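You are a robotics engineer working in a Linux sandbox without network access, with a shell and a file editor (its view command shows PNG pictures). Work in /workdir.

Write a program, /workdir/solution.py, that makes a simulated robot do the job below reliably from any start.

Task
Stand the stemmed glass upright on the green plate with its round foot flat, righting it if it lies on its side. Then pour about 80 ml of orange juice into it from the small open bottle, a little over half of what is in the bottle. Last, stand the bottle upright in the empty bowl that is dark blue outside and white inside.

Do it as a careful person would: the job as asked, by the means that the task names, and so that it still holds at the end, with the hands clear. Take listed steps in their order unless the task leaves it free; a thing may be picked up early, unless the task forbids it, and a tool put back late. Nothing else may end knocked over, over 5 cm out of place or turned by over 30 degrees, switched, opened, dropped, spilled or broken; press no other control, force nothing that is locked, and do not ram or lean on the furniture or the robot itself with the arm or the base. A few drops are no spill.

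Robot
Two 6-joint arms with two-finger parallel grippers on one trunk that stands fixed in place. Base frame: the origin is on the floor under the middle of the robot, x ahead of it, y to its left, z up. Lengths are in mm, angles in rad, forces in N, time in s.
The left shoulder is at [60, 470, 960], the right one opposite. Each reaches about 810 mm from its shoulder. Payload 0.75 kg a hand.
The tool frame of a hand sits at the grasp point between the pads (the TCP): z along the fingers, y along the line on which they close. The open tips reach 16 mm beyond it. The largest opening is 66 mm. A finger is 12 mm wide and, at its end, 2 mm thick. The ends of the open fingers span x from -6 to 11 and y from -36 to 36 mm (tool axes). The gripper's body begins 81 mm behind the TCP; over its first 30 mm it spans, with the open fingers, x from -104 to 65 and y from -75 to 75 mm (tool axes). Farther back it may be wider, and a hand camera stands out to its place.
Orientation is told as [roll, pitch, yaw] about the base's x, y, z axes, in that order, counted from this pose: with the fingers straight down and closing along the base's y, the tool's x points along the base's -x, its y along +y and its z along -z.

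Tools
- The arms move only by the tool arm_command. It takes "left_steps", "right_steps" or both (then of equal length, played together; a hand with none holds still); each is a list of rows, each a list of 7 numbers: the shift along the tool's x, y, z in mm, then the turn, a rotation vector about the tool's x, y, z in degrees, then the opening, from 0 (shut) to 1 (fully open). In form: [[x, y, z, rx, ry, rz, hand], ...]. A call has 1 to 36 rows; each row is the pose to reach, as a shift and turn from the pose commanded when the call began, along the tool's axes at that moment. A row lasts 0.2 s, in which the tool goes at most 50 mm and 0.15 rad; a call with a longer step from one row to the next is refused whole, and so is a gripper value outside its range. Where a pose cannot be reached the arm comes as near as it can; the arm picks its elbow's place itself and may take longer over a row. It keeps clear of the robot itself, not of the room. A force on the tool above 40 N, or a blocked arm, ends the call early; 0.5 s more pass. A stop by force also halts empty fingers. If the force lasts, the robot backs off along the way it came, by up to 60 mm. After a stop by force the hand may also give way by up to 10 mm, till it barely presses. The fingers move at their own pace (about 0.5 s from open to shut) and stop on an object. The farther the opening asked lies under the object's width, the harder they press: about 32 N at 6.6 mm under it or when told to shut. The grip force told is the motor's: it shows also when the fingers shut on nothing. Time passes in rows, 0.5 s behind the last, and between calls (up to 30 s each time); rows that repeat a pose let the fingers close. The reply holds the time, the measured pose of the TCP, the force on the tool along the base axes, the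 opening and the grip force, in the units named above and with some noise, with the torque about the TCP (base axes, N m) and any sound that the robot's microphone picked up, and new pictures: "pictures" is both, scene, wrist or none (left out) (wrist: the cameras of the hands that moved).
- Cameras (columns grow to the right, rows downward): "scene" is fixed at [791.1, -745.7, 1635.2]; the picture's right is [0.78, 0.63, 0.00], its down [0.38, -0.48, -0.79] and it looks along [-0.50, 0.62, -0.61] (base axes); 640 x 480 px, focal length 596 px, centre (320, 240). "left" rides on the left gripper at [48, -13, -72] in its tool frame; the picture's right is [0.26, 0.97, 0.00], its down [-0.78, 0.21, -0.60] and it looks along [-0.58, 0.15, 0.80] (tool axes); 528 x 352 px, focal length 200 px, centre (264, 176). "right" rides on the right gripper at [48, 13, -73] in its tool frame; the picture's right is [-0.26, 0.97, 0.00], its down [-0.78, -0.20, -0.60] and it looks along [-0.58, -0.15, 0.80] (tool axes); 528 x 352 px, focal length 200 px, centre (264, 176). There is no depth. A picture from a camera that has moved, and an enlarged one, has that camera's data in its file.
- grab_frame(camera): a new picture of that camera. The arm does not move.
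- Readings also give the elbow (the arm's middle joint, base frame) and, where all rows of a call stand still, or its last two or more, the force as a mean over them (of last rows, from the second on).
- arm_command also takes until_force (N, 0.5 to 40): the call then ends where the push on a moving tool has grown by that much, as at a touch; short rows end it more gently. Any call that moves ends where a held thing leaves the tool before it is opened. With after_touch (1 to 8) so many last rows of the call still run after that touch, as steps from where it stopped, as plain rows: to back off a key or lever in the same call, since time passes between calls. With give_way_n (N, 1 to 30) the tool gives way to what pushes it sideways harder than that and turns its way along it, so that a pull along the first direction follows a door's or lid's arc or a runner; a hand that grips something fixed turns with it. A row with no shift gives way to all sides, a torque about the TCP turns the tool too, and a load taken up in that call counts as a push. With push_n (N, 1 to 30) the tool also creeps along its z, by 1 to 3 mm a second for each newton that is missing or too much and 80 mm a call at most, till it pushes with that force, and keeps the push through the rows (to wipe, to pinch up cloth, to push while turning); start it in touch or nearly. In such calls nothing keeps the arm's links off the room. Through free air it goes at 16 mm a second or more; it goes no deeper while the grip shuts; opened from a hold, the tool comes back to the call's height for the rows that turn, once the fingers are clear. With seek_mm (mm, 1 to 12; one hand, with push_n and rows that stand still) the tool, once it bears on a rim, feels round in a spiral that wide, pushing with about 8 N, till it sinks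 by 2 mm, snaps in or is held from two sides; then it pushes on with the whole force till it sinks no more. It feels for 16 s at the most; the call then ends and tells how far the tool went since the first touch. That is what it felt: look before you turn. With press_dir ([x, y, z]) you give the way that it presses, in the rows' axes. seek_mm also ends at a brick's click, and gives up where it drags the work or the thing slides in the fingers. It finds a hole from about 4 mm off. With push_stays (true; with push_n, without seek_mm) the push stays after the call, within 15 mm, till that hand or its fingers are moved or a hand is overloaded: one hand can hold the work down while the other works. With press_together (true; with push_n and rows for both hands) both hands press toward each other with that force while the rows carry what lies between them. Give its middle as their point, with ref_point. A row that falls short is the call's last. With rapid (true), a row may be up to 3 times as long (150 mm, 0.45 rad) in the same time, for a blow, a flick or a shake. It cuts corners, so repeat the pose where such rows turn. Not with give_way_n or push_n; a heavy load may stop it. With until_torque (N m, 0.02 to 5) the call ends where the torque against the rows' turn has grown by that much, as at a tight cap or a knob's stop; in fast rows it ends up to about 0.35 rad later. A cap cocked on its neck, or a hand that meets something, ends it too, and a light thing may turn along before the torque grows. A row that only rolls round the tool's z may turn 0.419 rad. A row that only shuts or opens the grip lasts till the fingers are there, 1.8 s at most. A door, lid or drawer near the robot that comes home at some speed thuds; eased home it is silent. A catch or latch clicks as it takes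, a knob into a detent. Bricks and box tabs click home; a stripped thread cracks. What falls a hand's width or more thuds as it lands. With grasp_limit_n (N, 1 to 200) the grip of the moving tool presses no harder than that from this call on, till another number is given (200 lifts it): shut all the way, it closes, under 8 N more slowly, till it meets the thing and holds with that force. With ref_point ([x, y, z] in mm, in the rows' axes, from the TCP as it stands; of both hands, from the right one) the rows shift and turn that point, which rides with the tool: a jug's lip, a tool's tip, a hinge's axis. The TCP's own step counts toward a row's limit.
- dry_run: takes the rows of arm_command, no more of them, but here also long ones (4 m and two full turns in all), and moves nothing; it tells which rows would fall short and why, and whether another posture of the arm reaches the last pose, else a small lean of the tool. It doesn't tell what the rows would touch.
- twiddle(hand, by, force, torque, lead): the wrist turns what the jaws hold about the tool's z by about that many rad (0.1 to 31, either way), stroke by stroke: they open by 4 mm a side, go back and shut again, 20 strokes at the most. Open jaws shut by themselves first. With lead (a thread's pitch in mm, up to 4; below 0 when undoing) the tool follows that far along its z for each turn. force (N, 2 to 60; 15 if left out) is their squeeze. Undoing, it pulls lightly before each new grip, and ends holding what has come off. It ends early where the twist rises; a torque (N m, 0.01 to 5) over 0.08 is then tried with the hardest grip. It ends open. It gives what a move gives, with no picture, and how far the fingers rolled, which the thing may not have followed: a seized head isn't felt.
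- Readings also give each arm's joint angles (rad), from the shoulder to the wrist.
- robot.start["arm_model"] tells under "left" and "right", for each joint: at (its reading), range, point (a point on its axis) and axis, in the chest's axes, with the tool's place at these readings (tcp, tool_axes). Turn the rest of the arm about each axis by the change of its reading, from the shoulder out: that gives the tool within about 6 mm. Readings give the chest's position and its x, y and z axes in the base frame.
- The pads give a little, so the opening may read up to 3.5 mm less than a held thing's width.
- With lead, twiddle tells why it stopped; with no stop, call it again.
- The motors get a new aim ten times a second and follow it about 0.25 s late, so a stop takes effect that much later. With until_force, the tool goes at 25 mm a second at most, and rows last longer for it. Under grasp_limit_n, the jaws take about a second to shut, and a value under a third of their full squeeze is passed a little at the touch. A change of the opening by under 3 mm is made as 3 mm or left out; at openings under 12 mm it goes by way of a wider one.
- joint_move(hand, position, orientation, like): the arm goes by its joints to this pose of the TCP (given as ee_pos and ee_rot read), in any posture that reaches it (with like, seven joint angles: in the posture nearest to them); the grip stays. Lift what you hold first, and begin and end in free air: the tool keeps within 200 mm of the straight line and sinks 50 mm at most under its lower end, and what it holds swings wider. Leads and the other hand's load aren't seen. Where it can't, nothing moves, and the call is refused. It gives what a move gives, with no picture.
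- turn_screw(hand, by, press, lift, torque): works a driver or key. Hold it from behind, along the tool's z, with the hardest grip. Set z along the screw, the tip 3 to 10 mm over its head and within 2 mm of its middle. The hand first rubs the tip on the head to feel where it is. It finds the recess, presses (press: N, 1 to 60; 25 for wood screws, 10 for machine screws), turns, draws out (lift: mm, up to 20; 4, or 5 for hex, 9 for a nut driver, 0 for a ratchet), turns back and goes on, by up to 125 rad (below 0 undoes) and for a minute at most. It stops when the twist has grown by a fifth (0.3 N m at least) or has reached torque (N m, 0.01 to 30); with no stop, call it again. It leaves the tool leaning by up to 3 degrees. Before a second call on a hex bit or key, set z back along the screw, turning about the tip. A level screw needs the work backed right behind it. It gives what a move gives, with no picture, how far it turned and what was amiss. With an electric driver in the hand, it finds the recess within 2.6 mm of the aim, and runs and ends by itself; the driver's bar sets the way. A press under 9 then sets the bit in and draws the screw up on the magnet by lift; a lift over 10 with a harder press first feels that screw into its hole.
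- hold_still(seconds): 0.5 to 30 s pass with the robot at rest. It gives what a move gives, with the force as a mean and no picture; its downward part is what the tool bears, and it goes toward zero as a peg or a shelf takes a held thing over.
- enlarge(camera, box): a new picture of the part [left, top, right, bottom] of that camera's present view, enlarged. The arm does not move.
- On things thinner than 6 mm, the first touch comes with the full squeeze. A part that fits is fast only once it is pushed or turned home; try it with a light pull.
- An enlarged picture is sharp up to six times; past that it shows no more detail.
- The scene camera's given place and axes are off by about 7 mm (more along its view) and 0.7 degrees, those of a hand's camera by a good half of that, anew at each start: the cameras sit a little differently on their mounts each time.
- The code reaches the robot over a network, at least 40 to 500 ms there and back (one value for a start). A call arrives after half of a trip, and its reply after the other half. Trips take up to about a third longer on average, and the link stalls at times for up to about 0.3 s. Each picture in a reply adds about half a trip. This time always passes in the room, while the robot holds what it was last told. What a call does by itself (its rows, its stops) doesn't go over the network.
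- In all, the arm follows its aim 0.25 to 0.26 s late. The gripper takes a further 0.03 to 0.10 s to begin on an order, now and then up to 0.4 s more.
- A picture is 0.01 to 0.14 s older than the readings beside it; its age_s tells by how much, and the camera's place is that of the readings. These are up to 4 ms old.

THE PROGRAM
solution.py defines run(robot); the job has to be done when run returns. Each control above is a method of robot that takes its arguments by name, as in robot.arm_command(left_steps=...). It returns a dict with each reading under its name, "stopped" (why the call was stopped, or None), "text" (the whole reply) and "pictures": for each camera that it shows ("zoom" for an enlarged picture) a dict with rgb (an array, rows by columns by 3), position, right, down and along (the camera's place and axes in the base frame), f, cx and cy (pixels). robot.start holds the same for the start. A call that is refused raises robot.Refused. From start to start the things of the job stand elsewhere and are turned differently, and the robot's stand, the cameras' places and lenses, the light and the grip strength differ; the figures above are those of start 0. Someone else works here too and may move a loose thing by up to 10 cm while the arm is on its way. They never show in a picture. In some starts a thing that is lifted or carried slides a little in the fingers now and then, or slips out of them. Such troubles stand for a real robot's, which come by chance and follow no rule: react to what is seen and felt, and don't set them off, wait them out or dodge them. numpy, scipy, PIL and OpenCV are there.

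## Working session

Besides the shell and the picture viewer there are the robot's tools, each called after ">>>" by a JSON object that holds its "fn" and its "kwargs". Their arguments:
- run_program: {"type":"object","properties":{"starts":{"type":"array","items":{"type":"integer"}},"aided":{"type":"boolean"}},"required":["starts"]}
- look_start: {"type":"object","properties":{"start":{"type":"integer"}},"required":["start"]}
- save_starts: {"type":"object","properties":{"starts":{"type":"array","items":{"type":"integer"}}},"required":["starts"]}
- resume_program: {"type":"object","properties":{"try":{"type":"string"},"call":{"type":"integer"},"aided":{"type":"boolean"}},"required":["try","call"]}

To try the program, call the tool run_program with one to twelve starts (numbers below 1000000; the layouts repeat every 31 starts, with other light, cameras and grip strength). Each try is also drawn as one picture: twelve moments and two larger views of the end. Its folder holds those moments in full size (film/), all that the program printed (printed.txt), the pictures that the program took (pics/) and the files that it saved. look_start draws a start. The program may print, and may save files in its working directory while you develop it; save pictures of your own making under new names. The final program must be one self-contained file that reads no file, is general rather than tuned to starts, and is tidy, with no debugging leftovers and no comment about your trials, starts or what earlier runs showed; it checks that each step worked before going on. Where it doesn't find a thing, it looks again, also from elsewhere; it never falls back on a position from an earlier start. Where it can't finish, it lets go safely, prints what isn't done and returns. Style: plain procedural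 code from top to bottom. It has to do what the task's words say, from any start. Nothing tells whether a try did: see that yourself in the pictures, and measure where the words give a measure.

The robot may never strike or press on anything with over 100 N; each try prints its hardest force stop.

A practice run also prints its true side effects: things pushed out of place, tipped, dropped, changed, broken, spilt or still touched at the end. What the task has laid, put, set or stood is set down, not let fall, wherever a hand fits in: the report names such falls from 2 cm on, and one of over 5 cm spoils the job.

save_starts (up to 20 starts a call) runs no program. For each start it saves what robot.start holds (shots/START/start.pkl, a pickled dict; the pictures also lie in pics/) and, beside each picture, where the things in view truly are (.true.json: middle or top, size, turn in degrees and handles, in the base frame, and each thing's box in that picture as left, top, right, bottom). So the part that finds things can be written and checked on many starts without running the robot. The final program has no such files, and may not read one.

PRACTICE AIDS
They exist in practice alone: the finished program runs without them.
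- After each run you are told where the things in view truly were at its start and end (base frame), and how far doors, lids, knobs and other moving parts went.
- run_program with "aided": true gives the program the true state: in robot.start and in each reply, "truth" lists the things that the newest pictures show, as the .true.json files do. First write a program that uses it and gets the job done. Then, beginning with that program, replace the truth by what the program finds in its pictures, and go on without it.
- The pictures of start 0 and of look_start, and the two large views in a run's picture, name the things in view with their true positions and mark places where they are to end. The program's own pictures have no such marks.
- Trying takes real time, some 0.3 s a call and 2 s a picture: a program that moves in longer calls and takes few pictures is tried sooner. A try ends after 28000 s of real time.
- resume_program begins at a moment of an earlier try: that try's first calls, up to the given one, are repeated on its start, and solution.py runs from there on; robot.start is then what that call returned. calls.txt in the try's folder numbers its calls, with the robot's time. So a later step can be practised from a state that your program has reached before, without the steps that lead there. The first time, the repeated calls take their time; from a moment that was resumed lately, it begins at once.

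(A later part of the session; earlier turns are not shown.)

View /workdir/dev/v.png

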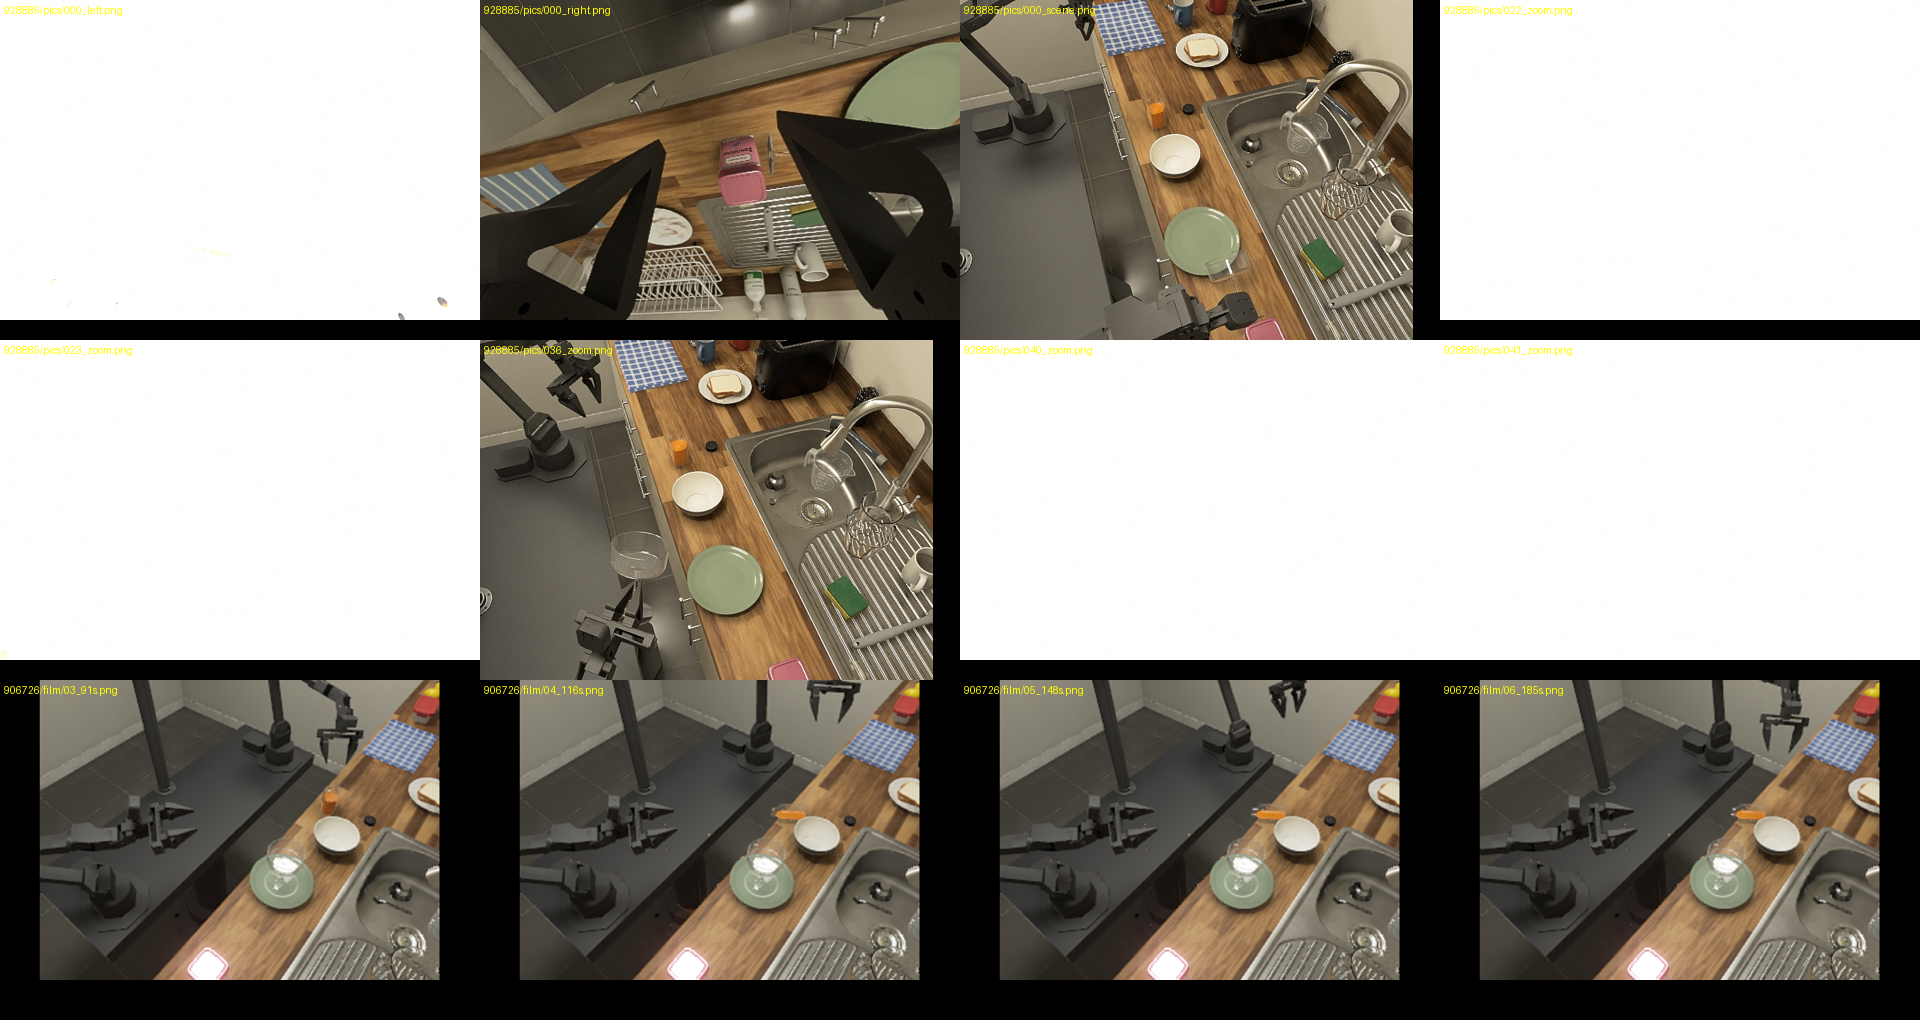

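```bash
cd /workdir && cmp solution.py dev/final_064.py && echo same && wc -l solution.py && ls && ls -dt */ | head -20 && grep -nE "truth|open\(|pickle|imwrite|\.save\(" solution.py | head
```

```text
same
1386 solution.py
build.sh
dev
pics
runs
shots
solution.py
src
start0
runs/
dev/
shots/
src/
pics/
start0/
```

```bash
cd /workdir && find . -maxdepth 3 -type d -path '*066*' | sort | head -40
```

```text
./runs/066_start205738
./runs/066_start205738/film
./runs/066_start205738/pics
./runs/066_start216311
./runs/066_start216311/film
./runs/066_start216311/pics
./runs/066_start274052
./runs/066_start274052/film
./runs/066_start274052/pics
./runs/066_start288733
./runs/066_start288733/film
./runs/066_start288733/pics
./runs/066_start350162
./runs/066_start350162/film
./runs/066_start350162/pics
./runs/066_start405885
./runs/066_start405885/film
./runs/066_start405885/pics
./runs/066_start46965
./runs/066_start46965/film
./runs/066_start46965/pics
./runs/066_start787884
./runs/066_start787884/film
./runs/066_start787884/pics
./runs/066_start825416
./runs/066_start825416/film
./runs/066_start825416/pics
./runs/066_start906726
./runs/066_start906726/film
./runs/066_start906726/pics
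./runs/066_start92222
./runs/066_start92222/film
./runs/066_start92222/pics
./runs/066_start928885
./runs/066_start928885/film
./runs/066_start928885/pics
```

```bash
cd /workdir && ls -ltr --time-style=full-iso runs/066_*/printed.txt && for d in $(ls -tr runs/066_*/printed.txt); do echo "== $d"; tail -n 4 $d; done; python3 - <<'E'
import glob,os
from PIL import Image, ImageDraw
ds=sorted(glob.glob('runs/066_start*'),key=lambda d:os.path.getmtime(d+'/printed.txt'))
W,H=534,400
m=Image.new('RGB',(W*3,H*4))
for i,d in enumerate(ds):
    im=Image.open(d+'/film.png').convert('RGB').crop((53,600,587,1000))
    ImageDraw.Draw(im).text((5,385),d.split('start')[1],fill=(255,0,0))
    m.paste(im,((i%3)*W,(i//3)*H))
m.save('dev/ends_066.png')
E
```

```text
-rw-r--r-- 1 agent agent 818 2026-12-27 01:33:37.399920845 +0000 runs/066_start928885/printed.txt
-rw-r--r-- 1 agent agent  84 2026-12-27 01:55:01.126072417 +0000 runs/066_start46965/printed.txt
-rw-r--r-- 1 agent agent  84 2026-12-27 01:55:26.638073636 +0000 runs/066_start205738/printed.txt
-rw-r--r-- 1 agent agent  84 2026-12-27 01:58:55.795689928 +0000 runs/066_start288733/printed.txt
-rw-r--r-- 1 agent agent  84 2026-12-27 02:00:42.870088754 +0000 runs/066_start274052/printed.txt
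-rw-r--r-- 1 agent agent  84 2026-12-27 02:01:26.703252157 +0000 runs/066_start216311/printed.txt
-rw-r--r-- 1 agent agent  84 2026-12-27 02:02:14.115952417 +0000 runs/066_start350162/printed.txt
-rw-r--r-- 1 agent agent  84 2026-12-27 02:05:00.010101047 +0000 runs/066_start405885/printed.txt
-rw-r--r-- 1 agent agent  84 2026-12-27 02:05:27.594102366 +0000 runs/066_start92222/printed.txt
-rw-r--r-- 1 agent agent  84 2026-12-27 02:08:43.606111736 +0000 runs/066_start825416/printed.txt
-rw-r--r-- 1 agent agent  84 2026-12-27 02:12:22.946122222 +0000 runs/066_start787884/printed.txt
-rw-r--r-- 1 agent agent 708 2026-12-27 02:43:10.170210531 +0000 runs/066_start906726/printed.txt
== runs/066_start928885/printed.txt
While standing the glass on the plate: the plate is not where it was.
While standing the glass on the plate: the plate is not where it was.
While standing the glass on the plate: the plate is not where it was.
Not done: standing the glass on the plate, pouring the juice, standing the bottle in the bowl. About 0 ml are poured.
== runs/066_start46965/printed.txt
Done: the glass stands on the plate with about 78 ml in it, the bottle in the bowl.
== runs/066_start205738/printed.txt
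Done: the glass stands on the plate with about 78 ml in it, the bottle in the bowl.
== runs/066_start288733/printed.txt
Done: the glass stands on the plate with about 81 ml in it, the bottle in the bowl.
== runs/066_start274052/printed.txt
Done: the glass stands on the plate with about 79 ml in it, the bottle in the bowl.
== runs/066_start216311/printed.txt
Done: the glass stands on the plate with about 84 ml in it, the bottle in the bowl.
== runs/066_start350162/printed.txt
Done: the glass stands on the plate with about 78 ml in it, the bottle in the bowl.
== runs/066_start405885/printed.txt
Done: the glass stands on the plate with about 77 ml in it, the bottle in the bowl.
== runs/066_start92222/printed.txt
Done: the glass stands on the plate with about 78 ml in it, the bottle in the bowl.
== runs/066_start825416/printed.txt
Done: the glass stands on the plate with about 80 ml in it, the bottle in the bowl.
== runs/066_start787884/printed.txt
Done: the glass stands on the plate with about 81 ml in it, the bottle in the bowl.
== runs/066_start906726/printed.txt
While pouring the juice: the bottle was not found.
While pouring the juice: the bottle was not found.
While pouring the juice: the bottle was not found.
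Not done: pouring the juice, standing the bottle in the bowl. About 0 ml are poured.
```

View /workdir/dev/ends_066.png

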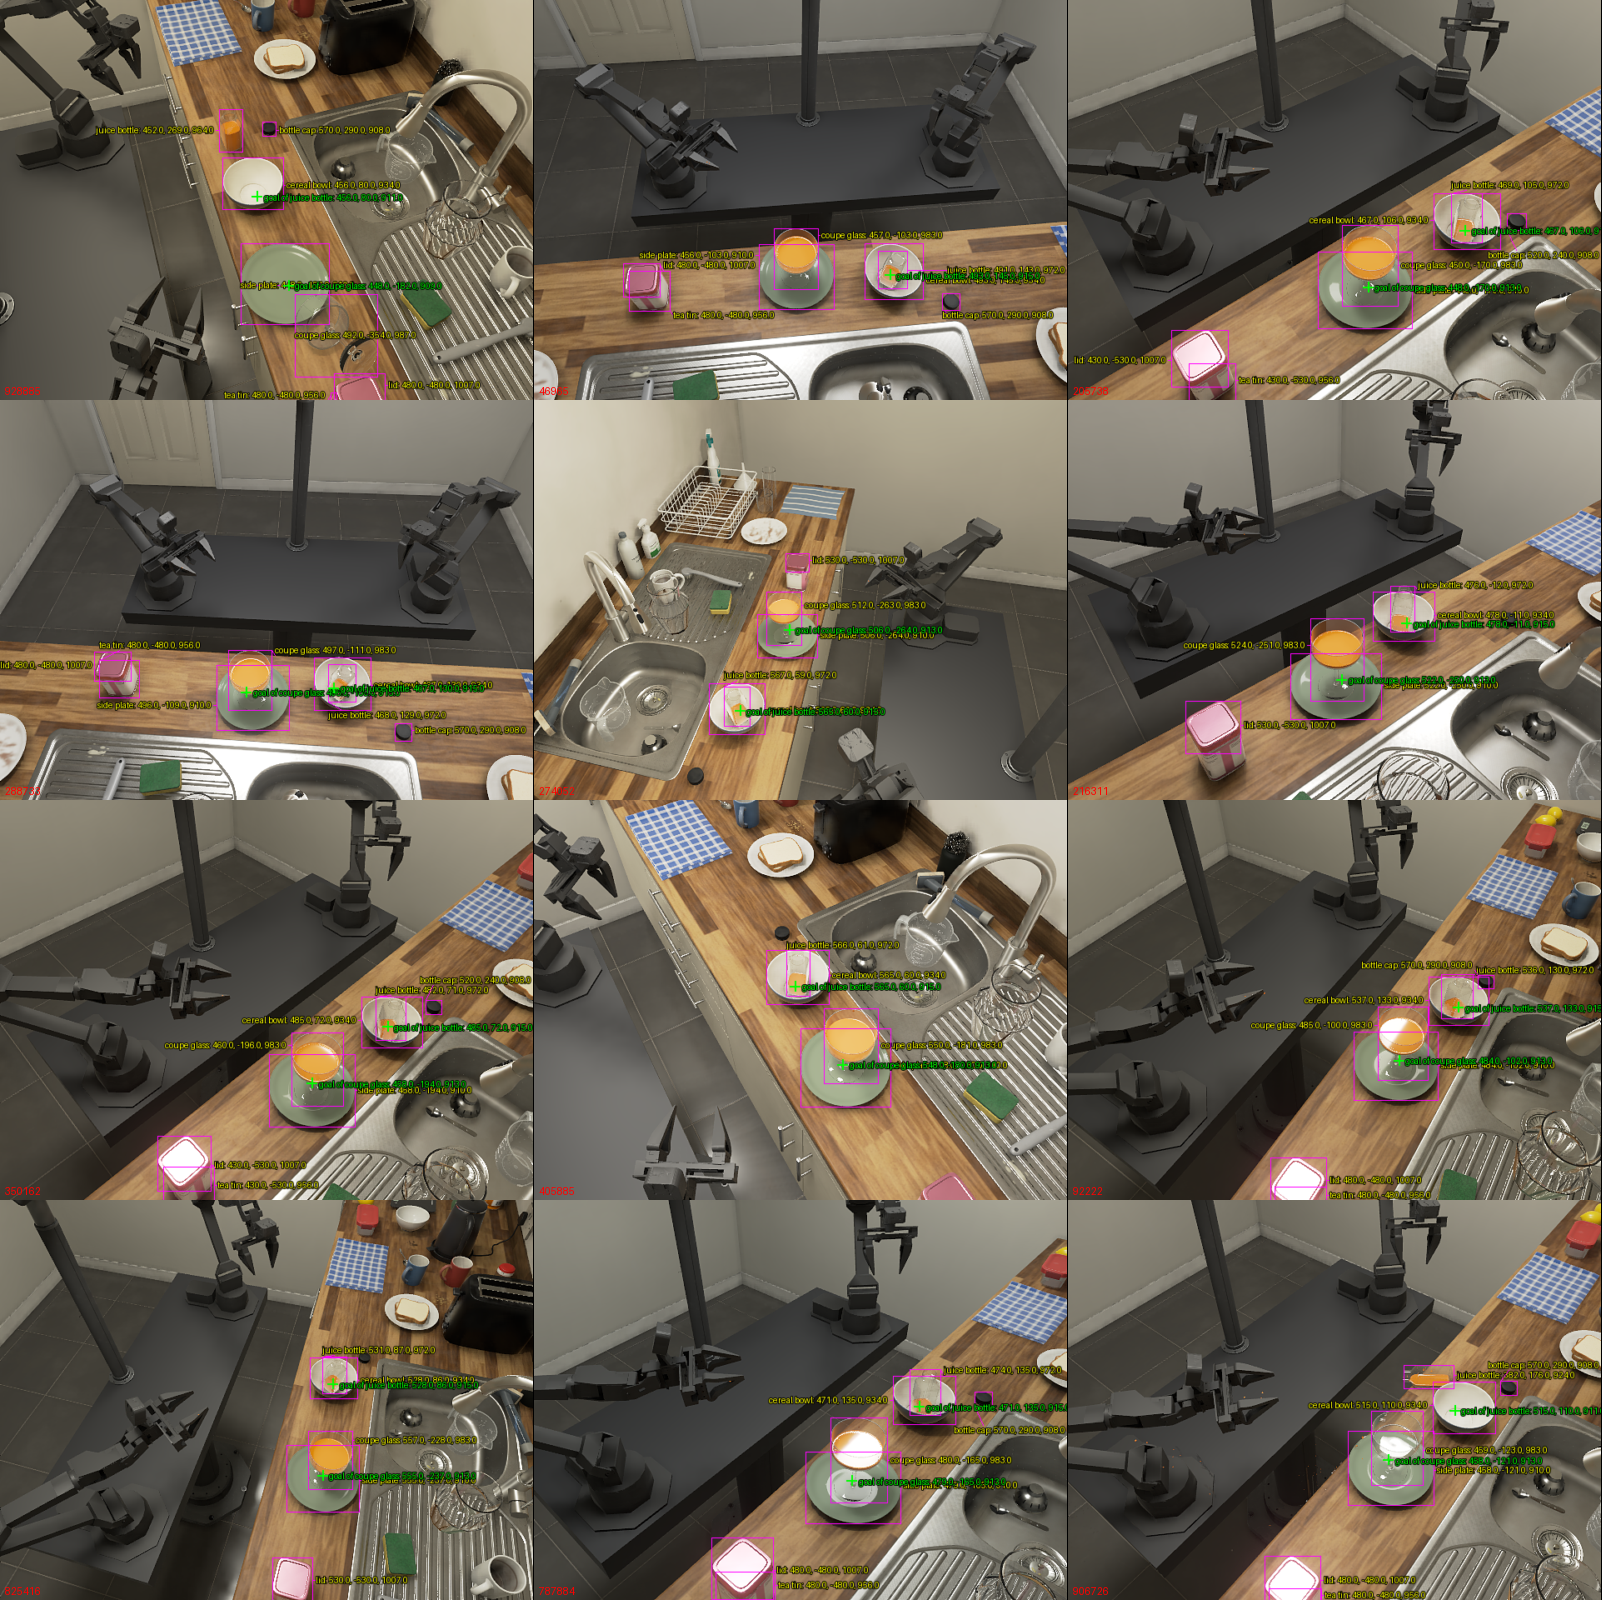

